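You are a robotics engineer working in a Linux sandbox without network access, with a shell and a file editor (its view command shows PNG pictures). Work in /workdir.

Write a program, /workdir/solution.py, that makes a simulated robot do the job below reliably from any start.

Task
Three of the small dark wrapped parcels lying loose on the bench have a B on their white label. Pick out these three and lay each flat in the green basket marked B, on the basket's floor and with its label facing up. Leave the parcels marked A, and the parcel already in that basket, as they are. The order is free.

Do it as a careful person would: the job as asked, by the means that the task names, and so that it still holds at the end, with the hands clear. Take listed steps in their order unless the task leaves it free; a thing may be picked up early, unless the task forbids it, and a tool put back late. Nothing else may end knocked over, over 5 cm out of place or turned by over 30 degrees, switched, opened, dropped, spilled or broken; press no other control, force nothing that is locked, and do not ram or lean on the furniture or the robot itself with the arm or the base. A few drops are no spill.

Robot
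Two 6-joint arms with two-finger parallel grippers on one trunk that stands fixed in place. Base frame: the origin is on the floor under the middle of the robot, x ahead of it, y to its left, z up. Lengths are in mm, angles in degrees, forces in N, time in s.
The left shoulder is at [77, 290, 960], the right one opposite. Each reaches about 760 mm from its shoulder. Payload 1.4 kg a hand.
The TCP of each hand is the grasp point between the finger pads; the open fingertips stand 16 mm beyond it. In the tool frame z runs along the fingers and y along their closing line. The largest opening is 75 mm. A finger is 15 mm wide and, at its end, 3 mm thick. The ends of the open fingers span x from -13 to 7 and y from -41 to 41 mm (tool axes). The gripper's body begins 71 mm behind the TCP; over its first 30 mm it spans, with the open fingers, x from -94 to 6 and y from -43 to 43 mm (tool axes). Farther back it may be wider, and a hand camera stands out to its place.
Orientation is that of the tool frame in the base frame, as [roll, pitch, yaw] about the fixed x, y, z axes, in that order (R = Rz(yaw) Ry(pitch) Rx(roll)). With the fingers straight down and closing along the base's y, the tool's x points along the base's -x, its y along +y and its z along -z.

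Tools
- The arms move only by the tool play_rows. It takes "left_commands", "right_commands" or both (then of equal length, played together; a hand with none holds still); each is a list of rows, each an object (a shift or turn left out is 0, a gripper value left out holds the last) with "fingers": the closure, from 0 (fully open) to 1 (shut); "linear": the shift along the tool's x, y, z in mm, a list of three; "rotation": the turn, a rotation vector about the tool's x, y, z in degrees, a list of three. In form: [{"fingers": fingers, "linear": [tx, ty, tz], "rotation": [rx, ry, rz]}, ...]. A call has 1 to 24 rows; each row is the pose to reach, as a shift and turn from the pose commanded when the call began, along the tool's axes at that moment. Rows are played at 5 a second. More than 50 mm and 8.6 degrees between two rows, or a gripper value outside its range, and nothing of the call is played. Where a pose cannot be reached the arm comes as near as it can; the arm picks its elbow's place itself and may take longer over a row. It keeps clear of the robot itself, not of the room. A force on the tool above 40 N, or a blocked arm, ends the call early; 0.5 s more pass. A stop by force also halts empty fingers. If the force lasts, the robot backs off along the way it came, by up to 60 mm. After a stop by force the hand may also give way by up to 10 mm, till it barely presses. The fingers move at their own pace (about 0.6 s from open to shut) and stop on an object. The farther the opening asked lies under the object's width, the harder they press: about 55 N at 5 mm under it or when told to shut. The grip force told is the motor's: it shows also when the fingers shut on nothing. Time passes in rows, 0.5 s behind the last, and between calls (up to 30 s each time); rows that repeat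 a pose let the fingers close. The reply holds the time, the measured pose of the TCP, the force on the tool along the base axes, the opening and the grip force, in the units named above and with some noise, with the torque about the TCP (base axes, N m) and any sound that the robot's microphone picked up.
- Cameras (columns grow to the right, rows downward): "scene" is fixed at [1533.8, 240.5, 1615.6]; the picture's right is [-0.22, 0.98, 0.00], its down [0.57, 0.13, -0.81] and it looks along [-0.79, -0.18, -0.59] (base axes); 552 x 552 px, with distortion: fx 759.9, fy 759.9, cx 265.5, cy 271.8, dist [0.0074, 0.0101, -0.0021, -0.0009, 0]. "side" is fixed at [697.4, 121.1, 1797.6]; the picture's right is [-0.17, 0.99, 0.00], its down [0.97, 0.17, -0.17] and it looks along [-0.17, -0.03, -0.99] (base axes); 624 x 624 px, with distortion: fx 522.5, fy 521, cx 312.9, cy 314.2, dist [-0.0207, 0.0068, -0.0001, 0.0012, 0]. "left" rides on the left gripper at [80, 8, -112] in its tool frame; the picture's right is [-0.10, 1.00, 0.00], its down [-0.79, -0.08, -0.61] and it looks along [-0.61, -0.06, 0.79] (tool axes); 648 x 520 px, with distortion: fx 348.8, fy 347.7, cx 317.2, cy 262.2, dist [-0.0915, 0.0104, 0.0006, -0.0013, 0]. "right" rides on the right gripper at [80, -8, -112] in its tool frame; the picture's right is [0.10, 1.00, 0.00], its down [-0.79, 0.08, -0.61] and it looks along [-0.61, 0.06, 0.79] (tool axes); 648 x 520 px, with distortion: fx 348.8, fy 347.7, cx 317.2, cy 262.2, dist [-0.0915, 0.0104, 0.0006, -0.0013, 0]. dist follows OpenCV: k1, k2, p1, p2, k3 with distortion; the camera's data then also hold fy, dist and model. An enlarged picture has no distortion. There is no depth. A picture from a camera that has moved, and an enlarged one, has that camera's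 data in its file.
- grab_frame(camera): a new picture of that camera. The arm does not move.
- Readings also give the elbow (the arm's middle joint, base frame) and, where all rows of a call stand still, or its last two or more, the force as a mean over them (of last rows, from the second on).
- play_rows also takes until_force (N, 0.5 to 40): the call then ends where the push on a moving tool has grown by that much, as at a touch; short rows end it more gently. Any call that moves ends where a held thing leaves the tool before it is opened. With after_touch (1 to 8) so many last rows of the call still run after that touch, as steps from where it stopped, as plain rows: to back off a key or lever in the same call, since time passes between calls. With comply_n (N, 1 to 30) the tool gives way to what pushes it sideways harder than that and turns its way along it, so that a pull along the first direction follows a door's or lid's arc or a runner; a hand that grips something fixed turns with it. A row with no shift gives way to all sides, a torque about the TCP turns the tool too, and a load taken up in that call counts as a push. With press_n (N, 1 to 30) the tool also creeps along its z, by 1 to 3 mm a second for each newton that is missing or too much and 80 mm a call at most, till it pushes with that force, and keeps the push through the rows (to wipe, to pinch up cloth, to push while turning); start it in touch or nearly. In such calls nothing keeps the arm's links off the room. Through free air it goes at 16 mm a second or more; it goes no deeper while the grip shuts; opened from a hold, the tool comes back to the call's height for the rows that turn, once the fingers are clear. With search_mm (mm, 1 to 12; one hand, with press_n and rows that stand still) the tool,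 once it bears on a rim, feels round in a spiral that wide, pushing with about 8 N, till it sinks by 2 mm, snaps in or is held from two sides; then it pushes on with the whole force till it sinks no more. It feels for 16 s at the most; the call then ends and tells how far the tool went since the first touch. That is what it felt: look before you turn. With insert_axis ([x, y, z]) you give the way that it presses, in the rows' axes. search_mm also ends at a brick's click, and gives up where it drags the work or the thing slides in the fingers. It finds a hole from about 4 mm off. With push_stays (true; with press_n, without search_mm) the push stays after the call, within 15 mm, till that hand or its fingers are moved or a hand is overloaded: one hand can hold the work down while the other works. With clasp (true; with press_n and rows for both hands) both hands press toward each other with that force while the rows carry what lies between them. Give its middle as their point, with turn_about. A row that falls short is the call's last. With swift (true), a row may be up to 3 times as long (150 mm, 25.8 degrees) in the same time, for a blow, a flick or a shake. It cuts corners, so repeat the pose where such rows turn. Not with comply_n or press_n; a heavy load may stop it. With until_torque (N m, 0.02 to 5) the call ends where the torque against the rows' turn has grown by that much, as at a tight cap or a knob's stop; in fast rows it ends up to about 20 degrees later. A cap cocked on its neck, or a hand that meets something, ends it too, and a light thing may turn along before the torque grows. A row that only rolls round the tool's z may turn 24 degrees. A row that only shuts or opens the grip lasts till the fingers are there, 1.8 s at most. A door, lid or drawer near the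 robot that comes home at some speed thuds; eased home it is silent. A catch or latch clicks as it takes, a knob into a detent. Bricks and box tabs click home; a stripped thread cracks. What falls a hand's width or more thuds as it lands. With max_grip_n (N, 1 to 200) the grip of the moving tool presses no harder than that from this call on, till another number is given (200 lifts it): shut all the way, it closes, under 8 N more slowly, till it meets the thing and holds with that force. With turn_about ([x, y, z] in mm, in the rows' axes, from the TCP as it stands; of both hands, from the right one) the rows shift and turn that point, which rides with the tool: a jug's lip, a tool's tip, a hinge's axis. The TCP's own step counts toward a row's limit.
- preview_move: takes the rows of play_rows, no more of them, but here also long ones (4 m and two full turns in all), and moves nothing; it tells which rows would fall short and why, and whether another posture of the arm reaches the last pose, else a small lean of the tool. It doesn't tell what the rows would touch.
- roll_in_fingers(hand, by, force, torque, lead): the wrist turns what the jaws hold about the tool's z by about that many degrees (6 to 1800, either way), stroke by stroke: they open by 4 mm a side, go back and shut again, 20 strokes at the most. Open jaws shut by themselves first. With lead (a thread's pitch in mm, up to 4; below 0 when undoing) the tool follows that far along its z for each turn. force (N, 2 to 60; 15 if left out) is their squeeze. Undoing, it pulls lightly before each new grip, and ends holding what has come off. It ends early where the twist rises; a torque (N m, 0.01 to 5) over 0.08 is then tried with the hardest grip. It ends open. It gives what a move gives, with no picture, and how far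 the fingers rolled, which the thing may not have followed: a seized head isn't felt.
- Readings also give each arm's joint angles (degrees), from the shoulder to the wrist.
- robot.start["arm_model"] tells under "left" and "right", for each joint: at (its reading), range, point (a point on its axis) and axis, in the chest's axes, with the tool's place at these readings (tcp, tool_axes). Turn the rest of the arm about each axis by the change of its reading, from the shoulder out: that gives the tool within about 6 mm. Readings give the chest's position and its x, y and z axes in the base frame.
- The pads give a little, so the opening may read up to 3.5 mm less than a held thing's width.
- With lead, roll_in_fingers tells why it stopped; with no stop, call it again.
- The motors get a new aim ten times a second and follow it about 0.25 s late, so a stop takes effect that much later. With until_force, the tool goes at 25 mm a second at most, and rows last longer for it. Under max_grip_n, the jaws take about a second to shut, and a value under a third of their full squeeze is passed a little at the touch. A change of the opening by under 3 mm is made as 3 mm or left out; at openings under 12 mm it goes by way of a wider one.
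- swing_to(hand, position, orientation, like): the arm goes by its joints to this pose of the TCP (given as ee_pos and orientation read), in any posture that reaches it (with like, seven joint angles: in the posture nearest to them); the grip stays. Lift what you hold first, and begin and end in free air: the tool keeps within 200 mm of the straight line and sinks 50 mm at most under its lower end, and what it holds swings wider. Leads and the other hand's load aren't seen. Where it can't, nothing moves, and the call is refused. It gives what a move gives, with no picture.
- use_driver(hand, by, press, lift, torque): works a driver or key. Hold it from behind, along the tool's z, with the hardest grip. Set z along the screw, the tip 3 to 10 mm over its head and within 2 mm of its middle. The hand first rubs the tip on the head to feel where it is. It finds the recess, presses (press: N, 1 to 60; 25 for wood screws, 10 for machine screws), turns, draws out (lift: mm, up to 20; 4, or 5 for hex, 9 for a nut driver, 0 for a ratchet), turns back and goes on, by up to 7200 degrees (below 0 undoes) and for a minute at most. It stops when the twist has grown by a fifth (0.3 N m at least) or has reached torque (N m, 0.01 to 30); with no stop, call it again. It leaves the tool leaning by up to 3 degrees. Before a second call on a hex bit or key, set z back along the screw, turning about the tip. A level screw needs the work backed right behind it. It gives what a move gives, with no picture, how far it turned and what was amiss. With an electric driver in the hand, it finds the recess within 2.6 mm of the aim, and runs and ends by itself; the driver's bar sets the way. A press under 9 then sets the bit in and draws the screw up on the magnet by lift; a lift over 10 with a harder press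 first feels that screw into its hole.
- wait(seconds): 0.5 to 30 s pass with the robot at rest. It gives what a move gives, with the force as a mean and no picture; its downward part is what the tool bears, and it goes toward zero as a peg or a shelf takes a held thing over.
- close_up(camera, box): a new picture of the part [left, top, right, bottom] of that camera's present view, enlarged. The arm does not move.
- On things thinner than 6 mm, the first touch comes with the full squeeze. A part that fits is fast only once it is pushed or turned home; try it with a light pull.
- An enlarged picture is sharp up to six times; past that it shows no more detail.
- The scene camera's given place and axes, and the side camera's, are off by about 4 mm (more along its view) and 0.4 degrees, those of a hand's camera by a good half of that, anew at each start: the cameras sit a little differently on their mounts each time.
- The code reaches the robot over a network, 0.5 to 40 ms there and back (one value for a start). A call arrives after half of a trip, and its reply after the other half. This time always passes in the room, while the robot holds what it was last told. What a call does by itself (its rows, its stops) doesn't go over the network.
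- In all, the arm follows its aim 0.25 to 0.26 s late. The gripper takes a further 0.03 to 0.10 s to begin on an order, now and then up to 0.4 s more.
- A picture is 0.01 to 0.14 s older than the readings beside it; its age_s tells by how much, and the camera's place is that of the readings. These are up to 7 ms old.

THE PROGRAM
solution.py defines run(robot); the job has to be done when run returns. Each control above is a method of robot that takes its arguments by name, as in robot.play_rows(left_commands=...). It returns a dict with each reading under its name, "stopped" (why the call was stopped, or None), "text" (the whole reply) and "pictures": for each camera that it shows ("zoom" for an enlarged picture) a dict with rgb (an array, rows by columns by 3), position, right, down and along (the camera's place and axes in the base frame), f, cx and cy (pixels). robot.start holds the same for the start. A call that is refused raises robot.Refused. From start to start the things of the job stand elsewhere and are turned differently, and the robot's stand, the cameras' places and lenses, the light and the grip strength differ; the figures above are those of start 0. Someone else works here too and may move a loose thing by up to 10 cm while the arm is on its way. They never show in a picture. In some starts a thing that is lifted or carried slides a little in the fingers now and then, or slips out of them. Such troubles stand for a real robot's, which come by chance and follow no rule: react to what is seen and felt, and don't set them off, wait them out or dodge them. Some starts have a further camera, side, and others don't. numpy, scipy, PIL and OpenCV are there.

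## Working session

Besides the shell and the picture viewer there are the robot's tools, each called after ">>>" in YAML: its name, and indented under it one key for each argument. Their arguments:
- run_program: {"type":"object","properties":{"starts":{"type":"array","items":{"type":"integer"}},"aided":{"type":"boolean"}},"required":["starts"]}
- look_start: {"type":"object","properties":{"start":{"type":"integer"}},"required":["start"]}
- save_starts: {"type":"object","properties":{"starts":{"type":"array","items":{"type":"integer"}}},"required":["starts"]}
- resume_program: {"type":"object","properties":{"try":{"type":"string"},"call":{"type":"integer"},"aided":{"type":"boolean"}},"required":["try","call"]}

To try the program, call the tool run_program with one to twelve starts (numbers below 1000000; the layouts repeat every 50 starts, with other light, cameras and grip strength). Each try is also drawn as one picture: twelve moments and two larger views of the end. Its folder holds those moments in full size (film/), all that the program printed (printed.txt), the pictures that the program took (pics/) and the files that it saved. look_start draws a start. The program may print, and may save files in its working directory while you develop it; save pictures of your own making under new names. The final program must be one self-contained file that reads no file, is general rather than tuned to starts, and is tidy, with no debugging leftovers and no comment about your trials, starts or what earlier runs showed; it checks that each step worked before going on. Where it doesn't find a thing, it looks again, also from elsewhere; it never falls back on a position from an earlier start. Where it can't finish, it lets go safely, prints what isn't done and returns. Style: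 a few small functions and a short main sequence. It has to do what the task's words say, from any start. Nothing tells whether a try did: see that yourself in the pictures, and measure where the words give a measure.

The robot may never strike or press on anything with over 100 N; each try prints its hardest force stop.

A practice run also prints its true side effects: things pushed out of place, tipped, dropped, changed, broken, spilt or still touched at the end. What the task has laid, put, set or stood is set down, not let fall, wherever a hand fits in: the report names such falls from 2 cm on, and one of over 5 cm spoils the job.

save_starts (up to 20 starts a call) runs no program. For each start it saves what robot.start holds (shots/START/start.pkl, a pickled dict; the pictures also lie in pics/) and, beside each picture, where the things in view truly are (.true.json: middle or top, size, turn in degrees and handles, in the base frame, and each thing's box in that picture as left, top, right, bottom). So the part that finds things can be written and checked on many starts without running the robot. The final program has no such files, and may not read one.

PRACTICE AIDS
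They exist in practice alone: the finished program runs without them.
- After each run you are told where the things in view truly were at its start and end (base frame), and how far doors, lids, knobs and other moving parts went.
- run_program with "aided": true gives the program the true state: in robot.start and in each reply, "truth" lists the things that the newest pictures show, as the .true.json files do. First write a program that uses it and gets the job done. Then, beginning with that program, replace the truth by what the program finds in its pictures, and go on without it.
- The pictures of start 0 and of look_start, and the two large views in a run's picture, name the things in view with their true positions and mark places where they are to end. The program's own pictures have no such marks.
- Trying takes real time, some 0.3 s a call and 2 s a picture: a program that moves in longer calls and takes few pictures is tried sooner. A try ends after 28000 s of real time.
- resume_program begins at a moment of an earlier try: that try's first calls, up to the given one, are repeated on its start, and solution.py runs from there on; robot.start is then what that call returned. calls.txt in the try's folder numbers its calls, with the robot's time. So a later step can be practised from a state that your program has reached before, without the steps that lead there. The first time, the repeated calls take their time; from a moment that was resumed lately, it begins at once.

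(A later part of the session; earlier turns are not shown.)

```bash
cd /workdir && cat dev/lg.sh; dev/lg.sh runs/020_start115 260 | head -150
```

```text
#!/bin/bash
# lg.sh run-dir [width]: log without the move lines
grep -v '      \. ' $1/log.txt | sed -E 's/ +/ /g; s/ ba\[[^]]*\]y-?[0-9]+t[0-9]+//; s/\.0([],])/\1/g' | cut -c1-${2:-200}
 4 6 note 
 5 6 note <loose 109 [ 492.6 -247.6 788.7] y127 t0 m1.6> 
 6 6 note <loose 86 [518.8 247.8 784.4] y80 t0 m1.3> <loose 78 [433.7 266.4 774.2] y62 t0 m2.8> 
 8 11 look right d[-5.1 7. 2.6] err[ 0.4 -0.5 0.2 -0.5 -0.9 1.2 -2.6 1.1 -0.2] agree (158, 176) 
 10 13 look right d[-1.2 0.4 0.2] err[-0.2 -0.9 0.7 -1. -1.6 0.5 -3.8 3.5 0.2] agree (73, 80) 
 10 13 note <loose 109 [ 489.4 -250.5 793.2] y127 t0 m1.6> 
 13 19 look left d[3.6 7.6 0.1] err[-0.6 -0.1 0.2 -0.2 -2.5 4.6 0.2 1.6 -0.1] agree (152, 158) 
 15 21 look left d[0.3 0.8 0.7] err[-0.4 -0.2 0.2 -0.5 -2.4 4.9 -0.9 1.7 0.1] agree (123, 124) 
 15 21 note <loose 86 [514.7 248.1 784.1] y81 t0 m1.4> <loose 78 [431.3 266. 773.7] y63 t0 m3.4> 
 15 21 survey B[592.6 36.2] <resident 131 [672.2 65.9 801. ] y89 t0> <loose 109 [ 489.4 -250.5 793.2] y127 t0 m1.6> <loose 86 [514.7 248.1 784.1] y81 t0 m1.4> <loose 78 [431.3 266. 773.7] y63 t0 m3.4> others [(733, -323), (697, 436)] | 8 [430, 263, 762]y-116t0
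 18 27 look right d[-0. -0.6 0.2] err[-0.3 -0.9 0.8 -1.1 -1.7 0.5 -4.3 3.4 0.2] agree (81, 90) 
 18 27 note <loose 109 [ 489.9 -250. 792.2] y127 t0 m0.8> 
 18 27 plan_layout cost 2.9 grasp 0.4 [ 485.4 -243.9 777.8] [-53.1 25. 0. ] open 75.0 slot [-69.8 -50.2 -3.7 27.1 -5. ] [4s]
 24 38 look right d[0. 0. 0.] err[-0.3 -0.9 0.8 -1.1 -1.7 0.5 -4.3 3.4 0.2] agree None 
 24 38 locate <loose 109 [ 487.9 -248.7 793.1] y126 t0> 
 27 44 plan_lift [ 28.6 -25.2 102. ] x -80 
 29 47 pick 8 [430, 263, 762]y-116t0 9 [515, 241, 767]y80t0 11[513, -274, 901]y127t1 11[738, -325, 779]y-143t18 11[782, -364, 763]y-133t0 8 [842, -184, 761]y-56t0 [27s]
 31 49 look right d[ 0.9 -1.3 -6.1] err[-0.6 -0.3 0.7 -1.3 -2. 0.3 -5. 3.5 -0.8] agree (106, 119) 
 31 49 locate <loose 109 [521.2 -8.8 936.3] y-5 t8> 
 31 49 check_hold was [-13.9 -0. -10.2] -155 now [-14.7 -0. -8.5] -155 
 38 59 place [513.3 -8.4 785.9] <released 109 [522.8 -13.9 796. ] y-4 t0> 8 [430, 263, 762]y-116t0 9 [515, 241, 767]y80t0 11[521, -19, 775]y177t0 8 [842, -184, 761]y-56t0 11[738, -325, 779]y-143t18 11[782, -364, 763]y-133t0 [24s]
 38 59 handle_next [62s]
 43 68 note <settled 109 [523.5 -12.1 794.3] y177 t0 m0.8> 
 43 68 survey B[592.6 36.2] <resident 131 [672.2 65.9 801. ] y89 t0> <loose 86 [514.7 248.1 784.1] y81 t0 m1.4> <loose 78 [431.3 266. 773.7] y63 t0 m3.4> <settled 109 [523.5 -12.1 794.3] y177 t0 m0.8> others [(733, -323), (697, 436), (824, -185), (754, -536)] 
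 45 71 look left d[-0.5 0.1 0.2] err[-0.4 -0.2 0.2 -0.5 -2.3 5. -1.4 1.6 0.3] agree (123, 127) 
 45 71 note <loose 86 [515.5 248.1 783.7] y80 t0 m0.9> <loose 78 [431.8 266.3 773.7] y63 t0 m2.9> 
 45 71 plan_layout cost 2.0 grasp 0.7 [516.8 255.3 776.3] [-99.7 20. 0. ] open 75.0 slot [ -9. 28.1 -99.7 20.3 11.6] 
 50 82 look left d[2.1 0.5 0.8] err[-0.2 -0.3 -0. -0. -2.2 4.8 1.3 1.2 -0.8] agree (115, 135) 
 50 82 locate NONE 
 50 82 !! pick the parcel is not under the hand 8 [430, 263, 762]y-116t0 9 [596, 220, 767]y83t0 11[521, -19, 775]y177t0
 50 82 !! handle_next the parcel is not under the hand 8 [430, 263, 762]y-116t0 9 [596, 220, 767]y83t0 11[521, -19, 775]y177t0
 50 82 survey B[592.6 36.2] <resident 131 [672.2 65.9 801. ] y89 t0> <settled 109 [523.5 -12.1 794.3] y177 t0 m0.8> <loose 86 [515.5 248.1 783.7] y80 t0 m0.9> <loose 78 [431.8 266.3 773.7] y63 t0 m2.9> others [(733, -323), (697, 436), (824, -185), (754, -536)]
 54 88 look left d[-0.9 0.8 -0.3] err[-0.2 -0.4 0.1 0.1 -2.3 5. 1.4 1.5 -1.4] agree (117, 123) 
 54 88 note <loose 78 [431.5 266.6 774.7] y63 t0 m3.1> <loose 86 [596.2 227.2 784.5] y82 t0 m1.3> 
 56 90 look left d[ 1.4 -0.3 -0.4] err[-0.3 -0.3 0.1 0.1 -2.2 5. 2.7 1.9 -0.9] agree (128, 137) 
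 56 90 note <loose 86 [597.4 226.9 785. ] y82 t0 m0.9> 
 58 92 look left d[-1.4 -0.2 -0.2] err[-0.4 -0.5 0.5 -0.1 -2.2 5.1 2.7 2. -0.5] agree (96, 110) 
 58 92 note <loose 86 [595.7 226.8 783.1] y82 t0 m0.7> <loose 78 [426.8 265.3 780.1] y67 t0 m4.2> 
 58 92 !! handle_next a parcel is not where it was 8 [430, 263, 762]y-116t0 9 [596, 220, 767]y83t0 11[521, -19, 775]y177t0
 60 94 look left d[0.2 0.7 0.6] err[-0.2 -0.6 0.6 -0.1 -2.2 5.1 2.9 1.6 -0.3] agree (106, 112) 
 60 94 note <loose 86 [595.6 227.1 785.4] y82 t0 m1.2> 
 60 94 survey B[592.6 36.2] <resident 131 [672.2 65.9 801. ] y89 t0> <settled 109 [523.5 -12.1 794.3] y177 t0 m0.8> <loose 78 [426.8 265.3 780.1] y67 t0 m4.2> <loose 86 [595.6 227.1 785.4] y82 t0 m1.2> others [(733, -323), (697, 436), (824, -185), (754, -536)]
 62 95 look left d[-0.3 0.1 -0.1] err[-0.2 -0.6 0.6 -0.1 -2.2 5. 2.7 1.5 -0.3] agree (108, 114) 
 62 95 note <loose 86 [595.6 227.2 785.4] y82 t0 m1.0> 
 62 95 plan_layout cost 3.0 grasp 1.7 [594.4 220.2 778.5] [82.5 15. -5. ] open 75.0 slot [ -2.2 47.6 -87.6 15.3 13.3] 
 67 104 look left d[-1.4 -2.9 -3.8] err[-0.5 -0.2 0.4 -0.1 -2.2 5.1 2.3 1.4 -0.8] agree (151, 172) 
 67 104 locate <loose 86 [596.7 220.9 785.9] y84 t1> 
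 70 109 plan_lift [-16.5 1.8 102.7] x -14 
 72 113 !! pick the parcel slipped out 8 [430, 263, 762]y-116t0 9 [643, 191, 767]y40t173 11[521, -19, 775]y177t0
 72 113 !! handle_next the parcel slipped out 8 [430, 263, 762]y-116t0 9 [643, 191, 767]y40t173 11[521, -19, 775]y177t0
 78 121 note <settled 109 [523.7 -12.1 794.4] y177 t0 m0.5> 
 79 121 note 
 80 121 note <loose 78 [433.7 266.4 774.3] y62 t0 m2.8> 
 82 121 note 
 83 121 note 
 84 121 note <loose 78 [434. 265.3 773.4] y63 t0 m2.7> 
 87 128 look left d[ 1.4 -0.1 1.6] err[-0.4 -0.3 0.3 -0.2 -2.5 5.3 1.8 -0.2 -0.9] agree (141, 169) 
 87 128 note 
 90 137 look right d[-1.4 0.2 1.2] err[-0.6 -0.1 0.1 -1. -1.5 0.2 -7.9 4.3 -0.8] agree (167, 182) 
 90 137 note <loose 78 [433.8 268.4 776. ] y63 t0 m2.6> 
 93 146 look left d[ 0.1 -0.9 -0.1] err[-0.4 -0.2 0.3 -0.2 -2.6 5.2 2.1 -0.6 -0.7] agree (137, 156) 
 93 146 note 
 96 156 look right d[0.2 0.1 0.4] err[-0.6 -0.1 0.2 -0.9 -1.4 0.2 -7.4 4.9 -0. ] agree (148, 169) 
 96 156 note 
 99 165 look left d[-0.7 0.8 0.1] err[-0.4 -0.4 0.5 -0.3 -2.7 5.1 1.6 -0.3 -0.5] agree (167, 172) 
 99 165 note 
 102 173 look right d[-0.5 0.5 0.9] err[-0.5 -0. -0. -0.8 -1.2 0.2 -8.1 5.3 0.6] agree (187, 192) 
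 102 173 note <loose 78 [433.6 269.1 774.5] y64 t0 m1.6> 
 105 179 look left d[-0.3 -0.2 1.7] err[-0.2 -0.5 0.4 -0.3 -2.3 5.3 0.5 -0.5 0. ] agree (97, 101) 
 105 179 note <loose 78 [425.7 267.2 783. ] y59 t0 m9.0> 
 108 184 look right d[0.1 0.9 2.9] err[-0.7 -0.1 -0.3 -0.8 -1.7 0.1 -9.4 5.7 1.7] agree (111, 123) 
 108 184 note 
 111 189 look left d[-0.2 -0.2 -0.3] err[-0.3 -0.5 0.4 -0.3 -2.2 5.2 0.5 -0.3 -0. ] agree (66, 73) 
 111 189 note 
 114 196 look right d[-0.7 -0.8 -1.7] err[-0.8 0.1 -0.4 -0.7 -1.7 0.2 -9.8 5.8 1.8] agree (100, 108) 
 114 196 note 
 114 196 survey B[592.6 36.2] <resident 131 [672.2 65.9 801. ] y89 t0> <settled 109 [523.7 -12.1 794.4] y177 t0 m0.5> <loose 78 [425.7 267.2 783. ] y59 t0 m9.0> others [(697, 436), (824, -185), (754, -536), (768, -321), (686, -395)] | 8 [430, 263, 762]y-116t0 
 117 203 look left d[-0.1 0.2 -0.9] err[-0.2 -0.4 0.5 -0.3 -2.2 5.1 0.7 -0.5 -0.1] agree (93, 99) 
 117 203 find_body <tumbled 86 [627.2 195.6 783. ] y52 t0> 
 119 206 look left d[ 0.3 0.8 -0.3] err[-0.1 -0.4 0.5 -0.3 -2.2 5. 0.8 -0.6 -0.2] agree (90, 97) 
 119 206 find_body NONE 
 121 208 look left d[0.9 0.7 0.1] err[-0.1 -0.4 0.4 -0.4 -2.3 5. 1. 0.2 -0.3] agree (129, 138) 
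 121 208 find_body <tumbled 86 [623.5 196.4 783. ] y46 t0> 
 123 211 look left d[-0.4 -0.6 -0.7] err[-0.2 -0.3 0.4 -0.3 -2.3 4.9 0.9 0.2 -0.2] agree (91, 98) 
 123 211 find_body <tumbled 86 [641.5 195.5 783. ] y40 t0> 
 123 211 plan_slide [642. 191.4 798.5] -> [559.6 319.1 798.5] [ 83.3 5. -19. ] 
 129 225 look left d[-0.4 -3. -1.7] err[-0.5 -0.2 0.5 -0.2 -2.1 5.2 2.3 0.2 -0.3] agree (134, 159) 
 136 238 slide 8 [430, 263, 762]y-116t0 9 [561, 318, 767]y38t176 11[521, -19, 775]y177t0 [35s]
 136 238 turn_over 8 [430, 263, 762]y-116t0 9 [561, 318, 767]y38t176 11[521, -19, 775]y177t0 [35s]
 141 244 note 
 142 244 note 
 143 244 note <loose 78 [433.6 266.5 774.1] y62 t0 m2.7> 
 145 244 note 
 146 244 note 
 147 244 note <loose 78 [433.9 265.3 773.1] y63 t0 m2.6> 
 150 251 look left d[1. 0.8 0.9] err[-0.4 -0.3 0.4 -0.3 -2.5 5.2 1.8 -0.1 -0.6] agree (159, 185) 
 150 251 note 
 153 260 look right d[ 0.5 0.2 -2. ] err[-0.7 0.2 -0.2 -0.8 -1.4 0. -9.6 6.3 1. ] agree (158, 171) 
 153 260 note <loose 78 [433.2 266.5 776.7] y63 t0 m2.3> 
 156 270 look left d[ 0.1 -0.4 -0.4] err[-0.4 -0.2 0.4 -0.3 -2.6 5.2 2.1 -0.6 -0.2] agree (145, 167) 
 156 270 note 
 159 280 look right d[-0. 0.7 -0.8] err[-0.7 0.3 -0.2 -0.8 -1.3 -0.1 -9.3 6.7 1.4] agree (129, 156) 
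 159 280 note 
 162 288 look left d[-1.1 0.6 0.4] err[-0.4 -0.3 0.5 -0.4 -2.6 5.1 1.2 -0.2 0.2] agree (179, 184) 
 162 288 note 
 165 296 look right d[ 0. -1. 0.9] err[-0.7 0.2 -0.1 -0.8 -1.1 0. -9.4 6.3 2. ] agree (183, 187) 
 165 296 note <loose 78 [433.4 268.1 774.4] y64 t0 m1.1> 
 168 303 look left d[-0.1 0.2 1.5] err[-0.3 -0.4 0.5 -0.5 -2.3 5.2 0.2 0.1 0.7] agree (92, 96) 
 168 303 note <loose 78 [427. 266.9 781.2] y60 t0 m7.8> 
 171 307 look right d[-0. 1.6 2.5] err[ -0.7 -0. -0.2 -0.9 -1.6 -0.1 -10. 7. 2.9] agree (111, 121) 
 171 307 note 
 174 313 look left d[-0.5 0.6 -0.5] err[-0.2 -0.4 0.4 -0.4 -2.2 5.2 -0. 0.1 0.6] agree (92, 99) 
 174 313 note 
 177 320 look right d[-0.2 -0.2 -0.1] err[-0.8 -0. -0.2 -0.8 -1.6 0. -9.9 7.1 3. ] agree (100, 108) 
 177 320 note 
 177 320 survey B[592.6 36.2] <resident 131 [672.2 65.9 801. ] y89 t0> <settled 109 [523.7 -12.1 794.4] y177 t0 m0.5> <loose 78 [427. 266.9 781.2] y60 t0 m7.8> others [(697, 436), (824, -185), (754, -536), (768, -322), (687, -396)] | 8 [430, 263, 762]y-116t0 9
 180 327 look left d[ 0.1 -0.7 -0.8] err[-0.2 -0.3 0.5 -0.4 -2.3 5.1 0.2 -0.4 0.6] agree (105, 114) 
 180 327 find_body NONE 
 182 329 look left d[1.1 1. 0.4] err[-0.2 -0.3 0.4 -0.5 -2.3 5.1 0.6 0.2 0.6] agree (141, 149) 
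 182 329 find_body <tumbled 86 [559.9 324.3 783. ] y40 t0> 
 184 331 look left d[-0.3 -0.3 -0.2] err[-0.2 -0.3 0.4 -0.5 -2.3 5.1 0.4 0.2 0.5] agree (79, 88) 
 184 331 find_body <tumbled 86 [558.8 327.2 783. ] y37 t0> 
 190 339 look left d[0. 0. 0.] err[-0.2 -0.3 0.4 -0.5 -2.3 5.1 0.4 0.2 0.5] agree None 
 194 345 plan_lift [ 0.5 -0.5 111.4] x -59 
 196 348 pick 8 [430, 263, 762]y-116t0 9 [556, 323, 899]y41t179 11[521, -19, 775]y177t0 [21s]
 196 348 plan_spot [-11.2 266.8 115.3 -65. 0. ] 
 197 355 !! place the parcel slipped out 8 [430, 263, 762]y-116t0 9 [673, 363, 767]y-138t173 11[521, -19, 775]y177t0
 197 355 !! turn_over the parcel slipped out 8 [430, 263, 762]y-116t0 9 [673, 363, 767]y-138t173 11[521, -19, 775]y177t0
 201 361 note <settled 109 [523.7 -12.1 794.4] y177 t0 m0.5> 
 202 361 note 
 203 361 note <loose 78 [433.7 266.4 774.2] y62 t0 m2.7> 
 205 361 note 
 206 361 note 
 207 361 note <loose 78 [433.9 265.3 773.1] y63 t0 m2.8> 
 210 368 look left d[-0.7 -0.6 -1.4] err[-0.3 -0.3 0.5 -0.6 -2.5 5.1 -0.2 -0.1 -0.7] agree (176, 183) 
 210 368 note 
 213 377 look right d[ 0.9 -0.8 -3.1] err[-0.8 0.1 0. -0.9 -1.4 -0.1 -9.3 7.3 2.1] agree (174, 184) 
 213 377 note <loose 78 [433.6 270.2 774.2] y62 t0 m3.5> 
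 216 386 look left d[-0.2 -1. -0.1] err[-0.4 -0.2 0.5 -0.5 -2.6 5.1 0.1 -0.5 0. ] agree (143, 165) 
 216 386 note 
 219 396 look right d[-0.2 1.1 -0.2] err[-0.7 0.2 0.1 -0.9 -1.4 -0.1 -8.8 7.7 2.8] agree (144, 160) 
 219 396 note 
 222 404 look left d[0.3 0.5 0.4] err[-0.4 -0.2 0.5 -0.5 -2.7 5. 0.3 -0.2 0.4] agree (180, 187) 
 222 404 note 
 225 412 look right d[-0.2 -1.3 0.7] err[-0.7 0.1 0.2 -1. -1.1 0. -9.1 7. 3.3] agree (187, 194) 
 225 412 note <loose 78 [432.8 267.4 775.4] y63 t0 m1.5> 
 228 419 look left d[-0.2 0.1 1.4] err[-0.2 -0.3 0.5 -0.6 -2.4 5.2 -0.6 -0.1 1. ] agree (95, 102) 
 228 419 note <loose 78 [430.2 266.2 775.6] y64 t0 m1.6> 
 231 424 look right d[0.5 0.7 2.4] err[-0.8 -0.1 0.1 -1.1 -1.5 -0. -9.7 7.1 4.1] agree (110, 120) 
 231 424 note 
```

View /workdir/runs/020_start115/film.png

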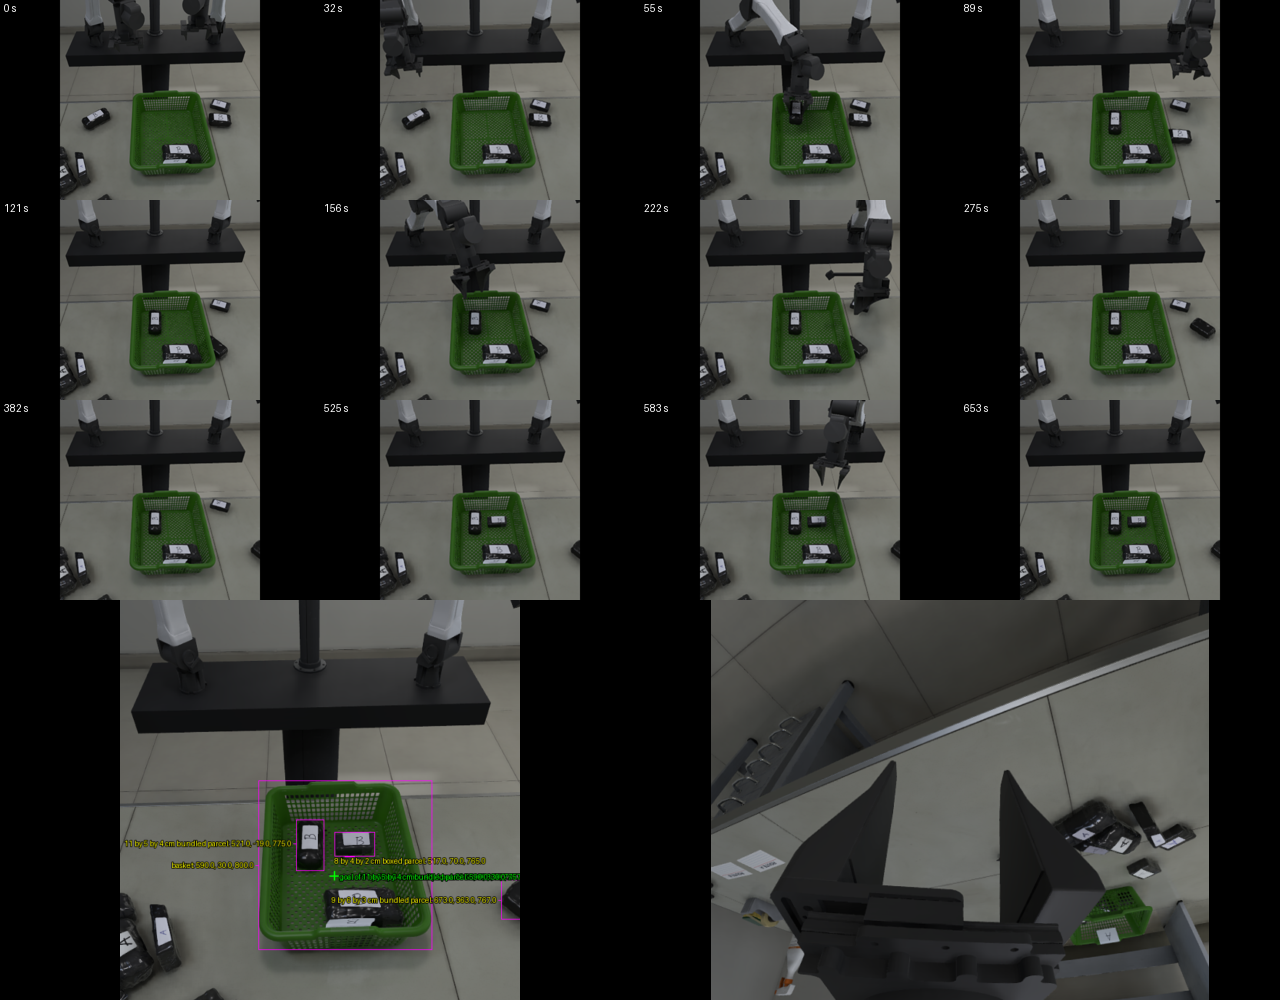

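```bash
cd /workdir && dev/lg.sh runs/020_start115 200 | tail -n +150 | grep -v ' note $' | grep -v ' look ' | head -60; sed -n '/^ 184/,/^ 199/p' runs/020_start115/log.txt | cut -c1-260
```

```text
 237 436 survey B[592.6 36.2] <resident 131 [672.2 65.9 801. ] y89 t0> <settled 109 [523.7 -12.1 794.4] y177 t0 m0.5> <loose 78 [430.2 266.2 775.6] y64 t0 m1.6> others [(697, 436), (824, -185), (754, 
 240 443 find_body NONE 
 242 445 find_body NONE 
 244 448 find_body NONE 
 246 450 find_body NONE 
 248 453 find_body NONE 
 250 456 note <loose 78 [429.9 265.9 773.1] y63 t0 m2.2> 
 250 456 plan_layout cost 0.3 grasp 0.3 [426.7 259.6 773.3] [62.8 15. 0. ] open 70.0 slot [-73. 44.5 -89.9 15. 2.6] 
 256 465 locate <loose 78 [432.4 265.6 772.8] y64 t0> 
 259 470 plan_lift [ 82.6 50.8 108. ] x -80 
 261 474 pick 8 [519, 309, 908]y-116t5 9 [673, 363, 767]y-138t173 11[521, -19, 775]y177t0 [22s]
 263 479 locate <loose 78 [509.7 84.5 920.5] y-90 t14> 
 263 479 check_hold was [-7.3 0. 1.1] -165 now [-8.1 -0. 2.5] -166 
 271 489 place [521.1 88.8 773.7] <released 78 [519.7 80.7 777. ] y-90 t0> 8 [517, 70, 765]y90t0 9 [673, 363, 767]y-138t173 11[521, -19, 775]y177t0 8 [842, -184, 761]y-56t0 [26s]
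 271 489 handle_next [53s]
 276 497 note <settled 109 [523.7 -12.1 794.4] y177 t0 m0.5> <settled 78 [515.2 80.1 775.4] y88 t0 m2.3> 
 311 571 survey B[592.6 36.2] <resident 131 [672.2 65.9 801. ] y89 t0> <settled 109 [523.7 -12.1 794.4] y177 t0 m0.5> <settled 78 [515.2 80.1 775.4] y88 t0 m2.3> others [(697, 436), (824, -185), (754,
 314 579 find_body NONE 
 316 581 find_body NONE 
 318 583 find_body NONE 
 320 585 find_body NONE 
 323 596 find_body NONE 
 326 607 find_body NONE 
 329 618 find_body NONE 
 332 628 find_body NONE 
 335 638 find_body NONE 
 338 646 find_body NONE 
 340 649 find_body NONE 
 184   331 look left d[-0.3 -0.3 -0.2] err[-0.2 -0.3  0.4 -0.5 -2.3  5.1  0.4  0.2  0.5] agree (79, 88) 
 184   331 find_body <tumbled 86 [558.8 327.2 783. ] y37 t0> 
 185   334      . l 3 0.0  [525.6, 313.8, 925.3] F [-6.4, -0.3, -1.9] w 75.0 0.0  
 186   336      . l 8 [ -4.8 -16.1  11.7]  [538.5, 298.3, 909.6] F [4.4, -0.9, 1.3] w 75.0 0.0  
 187   338      . l 7 [69.9  7.7 67.3]  [543.5, 297.8, 823.7] F [0.7, -0.6, 3.8] w 75.0 0.0  
 188   339      . l 2 [ 5.9  6.2 -0.9]  [533.1, 297.6, 815.1] F [-2.1, 1.3, 0.5] w 75.0 0.0  
 189   339      . l 1 [-4.7 -2.1 -1.2]  [533.0, 298.4, 815.3] F [-1.2, 0.7, -1.4] w 75.0 0.1  
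 190   339 look left d[0. 0. 0.] err[-0.2 -0.3  0.4 -0.5 -2.3  5.1  0.4  0.2  0.5] agree None 
 191   340      . l 1 [9.4 1.  9. ]  [536.9, 297.2, 810.8] F [-4.6, 0.7, 2.6] w 75.0 0.0  
 192   341      . l 1 [3.  1.7 3. ]  [536.1, 298.1, 805.7] F [-1.9, 1.0, 1.3] w 75.0 0.0  
 193   343      . l 6 [28.9  3.2 27.8]  [537.0, 297.8, 765.7] F [0.9, 0.3, 2.1] w 75.0 0.1  
 194   345      . l 3 1.0  [536.7, 299.0, 764.9] F [1.1, -1.4, 0.7] w 57.5 20.2  
 194   345 plan_lift [  0.5  -0.5 111.4] x -59 
 195   346      . l 6 [-28.7  -3.4 -26.1]  [529.0, 300.4, 788.8] F [2.7, 0.2, -4.7] w 57.5 20.6  
 196   348      . l 6 [-80.2  -8.8 -77.4]  [532.5, 297.9, 899.2] F [0.0, 1.4, -3.1] w 56.8 20.6  
 196   348 pick 8 [430.0, 263.0, 762.0]y-116t0 ba[590.0, 30.0, 800.0]y-90t0 9 [556.0, 323.0, 899.0]y41t179 11[521.0, -19.0, 775.0]y177t0 [21s]
 196   348 plan_spot [-11.2 266.8 115.3 -65.    0. ] 
 197   355      . l 20 [-55.1  -8.3  18.3]  [574.4, 330.6, 940.7] F [-5.2, -4.7, 0.2] w 25.7 0.0 stopped in row 20 (left hand): the held thing left the tool; the commanded pose is now the measured one 
 197   355 !! place the parcel slipped out 8 [430.0, 263.0, 762.0]y-116t0 ba[590.0, 30.0, 800.0]y-90t0 9 [673.0, 363.0, 767.0]y-138t173 11[521.0, -19.0, 775.0]y177t0
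 197   355 !! turn_over the parcel slipped out 8 [430.0, 263.0, 762.0]y-116t0 ba[590.0, 30.0, 800.0]y-90t0 9 [673.0, 363.0, 767.0]y-138t173 11[521.0, -19.0, 775.0]y177t0
 198   356      . l 3 0.5  [574.1, 330.3, 941.0] F [-3.1, -3.0, 0.8] w 35.9 0.1  
 199   361      . l 18 [ -62.2  222.2 -268.1]  [259.4, 470.8, 999.9] F [-0.5, -1.6, -1.5] w 35.9 0.0  
```

```bash
cd /workdir; ls dev; cat dev/h1*; cat dev/slips.py
```

```text
an1.py
an2.py
an3.py
base.py
basket_m.pkl
chk1.py
cmd.py
err.py
err2.py
err3.py
err4.py
err5.py
errs.pkl
feat.py
feat_0.pkl
feat_1.pkl
fit5.pkl
h1.py
h2.py
h3.py
h4.py
hook_flip.py
id_0.pkl
id_1.pkl
kin.py
lg.sh
mk.sh
mont.py
p0.py
p1.py
pv.py
s1.txt
s2.txt
set
slips.py
sol.py
stat.py
stat2.py
t_bas.py
t_bas2.py
t_body.py
t_body2.py
t_feat.py
t_id.py
t_id2.py
t_let2.py
t_loc.py
t_look.py
t_mask.py
t_ord.py
t_plan.py
t_res.py
t_set.py
t_slide.py
t_spot.py
t_vis.py
t_why.py
tail.py
util.py
v0.py
v1.png
v2.png
MODE='flip'
# test harness: the first parcel handled is turned over on purpose, and the program ends once it is label up again
_hn = handle_next
ROUNDS = 6
def handle_next(bench):
    if _S.get('hooked'):
        if bench.all_seen(): raise KeyboardInterrupt
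        return _hn(bench)
    ps = sorted(bench.of('loose'), key=lambda p: p.size)
    k = int(bench.robot.start['right_ee_pos'][1] * 10) % 3
    for parcel in ps[k:] + ps[:k]:
        arm = bench.arm_for(parcel.p)
        if MODE == 'flip' and plan_grasps(arm, parcel, bench.basket, bench.near(parcel), FLIP[:1], parcel.size[0] / 2 - 20)[0].cost < 8:
            parcel = bench.inspect(parcel); parcel.state = 'tumbled'
            turn_over(bench, parcel); _S['hooked'] = 1
            return
        if MODE == 'side' and job_for(bench, parcel)[2]:
            arm, parcel, grasps = job_for(bench, bench.inspect(parcel)); g = min(grasps, key=lambda g: g.cost)
            held = pick(bench, arm, parcel, g)
            slot = plan_spot(arm, held, (g.lean, -76 * arm.outward), bench.basket, bench.parcels)
            p, R = set_down(held, bench.basket, slot)[0]
            arm.travel((p * (1, 1, 0) + 930 * UP, R)); arm.move((p * (1, 1, 0) + 812 * UP, R)); arm.fingers(75); let_go(bench, arm)
            arm.move((p * (1, 1, 0) + 812 * UP - 70 * R[:, 2], R)); arm.move((p * (1, 1, 0) + 930 * UP - 70 * R[:, 2], R), 20); _S['hooked'] = 1
            return
    raise KeyboardInterrupt
import sys,pickle,glob,numpy as np
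np.set_printoptions(suppress=True,precision=0,linewidth=200)
def tr(r): return {t['name'][:2]:t for t in r.get('truth',[])[::-1] if t['name'] in('8 by 4 by 2 cm boxed parcel','9 by 6 by 3 cm bundled parcel','11 by 5 by 4 cm bundled parcel') and (t['centre'][0]<780)}
for run in sys.argv[1:]:
    S,L=pickle.load(open(run+'/log.pkl','rb')); shut=None; prevw=None
    for i,(n,k,r) in enumerate(L):
        if n!='play_rows': continue
        h='left' if 'left_commands' in k else 'right'; rows=k[h+'_commands']
        if rows[0].get('fingers')==1: shut=(r['time'],np.array(r[h+'_ee_pos']),r[h+'_gripper_width'],r[h+'_finger_force'])
        if r['stopped']:
            w=shut[2]; key='8 ' if w<47 else '11' if w<53 else '9 '
            t=tr(L[min(i+1,len(L)-1)][2]).get(key) or tr(r).get(key) or {}
            print(run[5:],i+1,h[0],key,'w',w,'F',shut[3],'dt %.1f'%(r['time']-shut[0]),'from',shut[1],'d',np.array(r[h+'_ee_pos'])-shut[1],r['stopped'][11:50],'->',t.get('centre'),t.get('yaw'),t.get('tilt'),[l for l in r['text'].split('\n') if 'sound' in l or 'thud' in l])
```

```bash
cd /workdir/dev && cat pv.py && python pv.py 3 full 020_start115:240 020_start115:242 020_start115:244 020_start115:246 020_start115:248 020_start115:119
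```

```text
# pv.py out cols run:call ... : montage of logged pictures with the labels found
import sys,pickle; sys.path.insert(0,'/workdir')
import numpy as np,cv2,sol as S
cache={}
def pic(run,call):
    if run not in cache: cache[run]=pickle.load(open(f'/workdir/runs/{run}/log.pkl','rb'))[1]
    r=cache[run][call-1][2]; return list(r['pictures'].values())[0]
if __name__=='__main__':
    cols=int(sys.argv[1]); crop=sys.argv[2]=='crop'; ims=[]
    for a in sys.argv[3:]:
        run,c=a.split(':'); p=pic(run,int(c)); v=S.View(p)
        im=p['rgb'] if 'dist' not in p else cv2.undistort(p['rgb'],v.K,np.array(p['dist'],float))
        im=(255*(im/255.)**0.7).astype(np.uint8).copy()
        for q in S.find_labels(v): cv2.polylines(im,[np.int32(q*8)],True,(255,0,0),1,cv2.LINE_AA,3)
        if crop: im=im[0:330,150:470].copy()
        else: im=cv2.resize(im,(520,int(520*im.shape[0]/im.shape[1])),interpolation=cv2.INTER_AREA)
        cv2.putText(im,a,(4,14),0,.45,(255,255,0),1); ims.append(im)
    H=max(i.shape[0] for i in ims); ims=[np.pad(i,((0,H-i.shape[0]),(0,0),(0,0))) for i in ims]
    while len(ims)%cols: ims.append(0*ims[0])
    cv2.imwrite('/workdir/dev/v1.png',np.vstack([np.hstack(ims[i:i+cols]) for i in range(0,len(ims),cols)])[...,::-1])
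```

View /workdir/dev/v1.png

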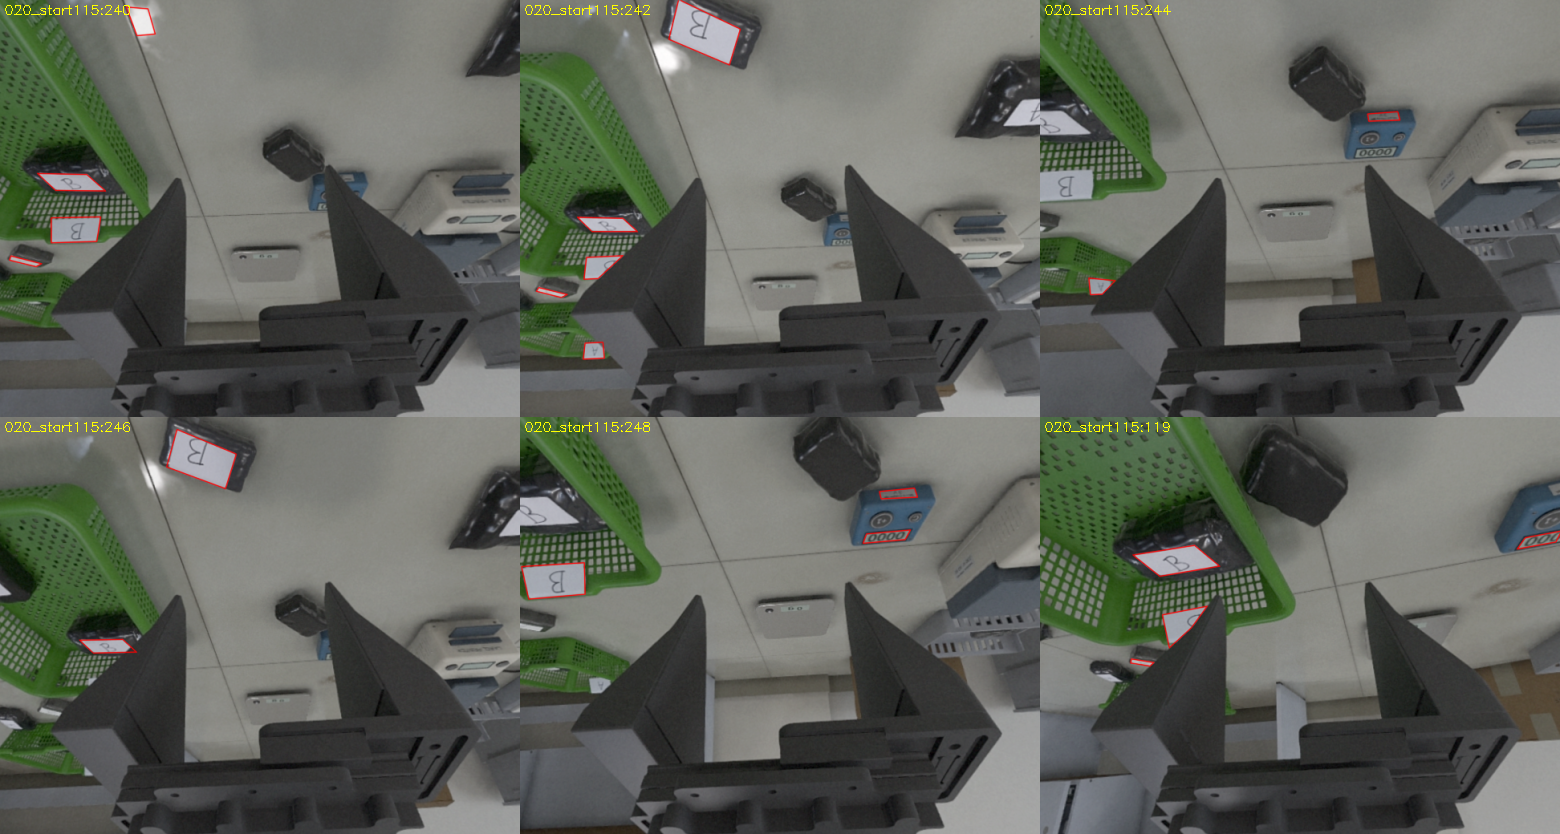

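```bash
cd /workdir && OMP_NUM_THREADS=1 python dev/slips.py $(ls -d runs/009_* runs/010_* runs/014_* runs/015_* runs/019_* runs/020_* | while read d; do [ -f $d/log.pkl ] && echo $d; done) 2>&1 | cut -c1-230; du -sh runs; df -h . | tail -1
```

```text
009_start11 86 r 11 w 50.0 F 21.8 dt 3.9 from [ 524. -306.  777.] d [ -0.  -1. 112.] row 5 (right hand): the held thing left -> [557.0, -321.0, 771.0] 62.0 0 []
009_start11 108 r 11 w 50.0 F 22.1 dt 2.5 from [ 558. -332.  779.] d [ 0. -1. 35.] row 1 (right hand): the held thing left -> [558.0, -327.0, 771.0] 63.0 0 []
009_start11 129 r 11 w 50.0 F 19.0 dt 4.4 from [ 558. -338.  776.] d [ -4.  -0. 104.] row 5 (right hand): the held thing left -> [565.0, -329.0, 771.0] 43.0 0 []
009_start11 151 r 11 w 50.0 F 21.0 dt 2.4 from [ 559. -340.  783.] d [-5.  1. 28.] row 7 (right hand): the held thing left -> [557.0, -329.0, 771.0] 44.0 0 []
009_start4 61 l 9  w 56.3 F 21.1 dt 2.7 from [588. 258. 770.] d [-3.  0. 29.] row 1 (left hand): the held thing left  -> [579.0, 257.0, 767.0] -165.0 0 []
009_start5 48 l 8  w 42.2 F 17.6 dt 3.5 from [442. 214. 771.] d [-0.  1. 39.] row 1 (left hand): the held thing left  -> [438.0, 205.0, 762.0] 113.0 0 []
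009_start5 74 l 8  w 42.6 F 18.0 dt 3.1 from [429. 218. 765.] d [-4.  0. 38.] row 1 (left hand): the held thing left  -> [423.0, 205.0, 762.0] 120.0 0 []
009_start5 158 r 11 w 50.2 F 18.3 dt 5.0 from [ 491. -367.  770.] d [ -2.   0. 138.] row 6 (right hand): the held thing left -> [427.0, -370.0, 770.0] 50.0 169 []
014_start13 56 l 9  w 56.4 F 17.7 dt 3.6 from [564. 171. 773.] d [ -2.   0. 111.] row 5 (left hand): the held thing left  -> [549.0, 175.0, 767.0] 54.0 0 []
014_start13 103 l 8  w 43.4 F 17.2 dt 3.9 from [380. 136. 767.] d [ -2.   0. 127.] row 6 (left hand): the held thing left  -> [157.0, 97.0, 57.0] -71.0 180 ['heard: thud']
014_start16 57 l 9  w 56.6 F 17.7 dt 5.1 from [617. 296. 776.] d [-24.   2. 136.] row 6 (left hand): the held thing left  -> [620.0, 444.0, 767.0] -95.0 0 []
014_start19 30 r 11 w 49.9 F 21.1 dt 2.6 from [ 508. -363.  777.] d [-0. -1. 33.] row 1 (right hand): the held thing left -> [503.0, -371.0, 771.0] -82.0 0 []
014_start20 74 l 9  w 56.5 F 19.5 dt 2.8 from [579. 401. 775.] d [-3. -1. 28.] row 6 (left hand): the held thing left  -> [577.0, 404.0, 767.0] 85.0 0 []
014_start24 56 l 8  w 43.3 F 19.0 dt 2.9 from [389. 170. 772.] d [-5.  2. 31.] row 6 (left hand): the held thing left  -> [394.0, 178.0, 762.0] -37.0 0 []
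015_start28 94 r 11 w 50.6 F 20.6 dt 2.4 from [ 561. -220.  791.] d [-3. -2. 27.] row 7 (right hand): the held thing left -> [544.0, -220.0, 771.0] 177.0 0 []
015_start66 87 l 8  w 42.7 F 19.1 dt 3.9 from [464. 254. 774.] d [ 38.  34. 106.] row 5 (left hand): the held thing left  -> [488.0, 202.0, 762.0] 169.0 0 []
019_start101 83 l 8  w 42.7 F 18.7 dt 3.1 from [406. 268. 774.] d [-1.  0. 36.] row 1 (left hand): the held thing left  -> [388.0, 271.0, 762.0] -19.0 0 []
019_start103 49 r 11 w 50.7 F 17.3 dt 3.2 from [ 609. -227.  771.] d [-4.  0. 32.] row 6 (right hand): the held thing left -> [613.0, -223.0, 771.0] -120.0 0 []
020_start112 53 l 9  w 56.4 F 18.1 dt 4.3 from [498. 397. 779.] d [ -6.  -0. 101.] row 5 (left hand): the held thing left  -> [491.0, 392.0, 767.0] -19.0 0 []
020_start115 72 l 9  w 56.4 F 18.7 dt 3.9 from [601. 210. 779.] d [-14.   3.  98.] row 5 (left hand): the held thing left  -> [643.0, 191.0, 767.0] 40.0 173 []
020_start115 197 l 9  w 57.5 F 20.2 dt 10.3 from [537. 299. 765.] d [ 38.  32. 176.] row 20 (left hand): the held thing left -> [673.0, 363.0, 767.0] -138.0 173 ['heard: thud']
6.0G	runs
/dev/vda        252G  8.7G   73G  11% /
```

```bash
cd /workdir/dev && cat t_body2.py; cat t_why.py; cat h3.py
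```

```text
# find_body on logged views of the drop harness, with the truth as the known things
import sys,re; sys.path.insert(0,'/workdir')
import numpy as np,cv2,sol as S,t_why as W
src=open('/workdir/dev/sol.py').read(); fb=src[src.index('def find_body'):src.index('def wrapper')]
N={'8 by 4 by 2 cm boxed parcel':0,'9 by 6 by 3 cm bundled parcel':1,'11 by 5 by 4 cm bundled parcel':2}
def variant(th):
    g=dict(S.__dict__); exec(fb.replace('GREEN, 0.2,',f'GREEN, {th},').replace("return parcel(x, lost.size[2]) if match(x[None], size) > 0.6 else None","return parcel(x, lost.size[2]), float(match(x[None], size)[0])"),g); return g['find_body']
for run in sys.argv[2:]:
    L,T=W.load(run); calls=[int(l.split()[0]) for l in T if re.match(r' *\d+ +\d+ find_body',l)][:9]
    drop=[int(l.split()[0]) for l in T if ' DROP ' in l][0]; known={}
    for n,k,r in L[:calls[0]]:
        for t in r.get('truth',[]):
            if t['name'] in N: known[N[t['name']]]=t
            if t['name']=='basket' and t['centre'][0]<700: Bt=np.array(t['centre'][:2])
    B=[W.num(l.split('B[')[1].split(']')[0]) for l in T if ' survey B' in l][0]; off=np.r_[B-Bt,0]
    mk=lambda k,t:S.Parcel(np.array([*t['centre'][:2],t['foot_top_z'][1]])+off,S.spin(2,t['yaw']),*S.LOOSE_FORMATS[k])
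    things=[mk(k,t) for k,t in known.items() if t['tilt']<45]+[S.Parcel(np.r_[B+(85,36),802],S.spin(2,90),(131,71,48),state='resident')]
    lost=[mk(k,t) for k,t in known.items() if t['tilt']>=45]
    if not lost: print(run,'none tumbled'); continue
    for th in map(float,sys.argv[1].split(',')):
        f=variant(th); row=[]
        for c in calls:
            p,m=f(W.view_of(run,c),lost[0],things); row.append(f"{m:.2f}/{np.linalg.norm((p.p-lost[0].p)[:2]):.0f}/{(S.bearing(p.R[:,0])-S.bearing(lost[0].R[:,0])+90)%180-90:.0f}")
        print(run,th,lost[0].p[:2]-B,' '.join(row),flush=True)
# t_why.py run:call ... : why each label of a picture is or is not taken
import sys,pickle,re; sys.path.insert(0,'/workdir')
import numpy as np,cv2,sol as S
np.set_printoptions(suppress=True,precision=1,linewidth=200)
num=lambda s:np.array([float(x) for x in re.findall(r'-?\d+\.?\d*',s)])
cache={}
def load(run):
    if run not in cache: cache[run]=(pickle.load(open(f'/workdir/runs/{run}/log.pkl','rb'))[1],open(f'/workdir/runs/{run}/log.txt').read().split('\n'))
    return cache[run]
def view_of(run,call):
    L,T=load(run); name,p=list(L[call-1][2]['pictures'].items())[0]; v=S.View(p)
    if name in('left','right'):
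        l=[l for l in T if re.match(rf' *{call} +\d+ look ',l)][0]; err=num(l.split('err')[1].split('agree')[0])
        rep=[r for n,k,r in L[:call] if name+'_ee_pos' in r][-1]
        class R: start=rep
        arm=S.Arm(R,name); arm.error=err; p0,R0=arm.reading(); m,ax=(v.p-p0)@R0,R0.T@v.R; p1,R1=arm.pose(); v.p,v.R=p1+R1@m,R1@ax
    return v
def scores(view,quad):
    out={}
    keep=dict(S.LETTERS)
    warp = cv2.getPerspectiveTransform(np.float32(quad), np.float32([(-4, 68), (106, 68), (106, -4), (-4, -4)]))
    patch = cv2.warpPerspective(view.grey, warp, (102, 64))
    paper = cv2.morphologyEx(patch, cv2.MORPH_CLOSE, np.ones((11, 11), np.uint8))
    ink = cv2.resize(1 - patch / (paper + 1), None, fx=0.5, fy=0.5, interpolation=cv2.INTER_AREA)
    ink = cv2.GaussianBlur(np.pad(np.maximum(ink - np.median(ink), 0), 8), (0, 0), 0.8)
    return {l: round(float(max(cv2.matchTemplate(ink, t, cv2.TM_CCOEFF_NORMED).max() for t in ts)),2) for l, ts in S.LETTERS.items()},patch
if __name__=='__main__':
    P=[]
    for a in sys.argv[1:]:
        run,c=a.split(':'); v=view_of(run,int(c)); ok=[q.mean(0) for q,_ in S.labels_on_wrappers(v)]
        for q in S.find_labels(v):
            q,co=S.lay_out(v,q,785*S.UP); sides=np.linalg.norm(co-np.roll(co,1,0),axis=1)
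            if sides.min()>15 and sides.max()<95 and co[0,0]<800:
                sc,patch=scores(v,q); on=any(np.allclose(q.mean(0),o) for o in ok)
                if on or sc['B']>.6:
                    fits=[S.fit_label(v,q,s,l,(753+s[2])*S.UP) for s,l in S.LOOSE_FORMATS]; P.append(patch)
                    print(a,co.mean(0),sides,'px',int(cv2.contourArea(np.float32(q))),'on' if on else 'OFF',sc,[(round(m,1),round(f.tilt())) for f,m in fits])
    P+=[0*P[0]]*(-len(P)%8); cv2.imwrite('v2.png',cv2.resize(np.vstack([np.hstack(P[i:i+8]) for i in range(0,len(P),8)]),None,fx=1.6,fy=1.6))
# test harness: one parcel is dropped on purpose on its way over the basket
_ch = check_hold
_K = None
def check_hold(bench, arm, held):
    seed = int(abs(bench.robot.start['right_ee_pos'][1] * 10) + abs(bench.robot.start['left_ee_pos'][0] * 10))
    _S['n'] = _S.get('n', 0) + 1
    if _S['n'] == 1 + seed % 3:
        f = (0, 0.15, 0.3, 0.45)[seed // 3 % 4]
        p, R = arm.pose()
        q = p + f * (arm.origin[0] - p) * (1, 1, 0)
        arm.move((q, R), 20)
        arm.fingers(arm.width() + 10); arm.fingers(0)
        _say('DROP', _S['n'], f, q - bench.basket.p, _truth())
        raise Setback('the parcel slipped out')
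    return _ch(bench, arm, held)
ROUNDS = 12
```

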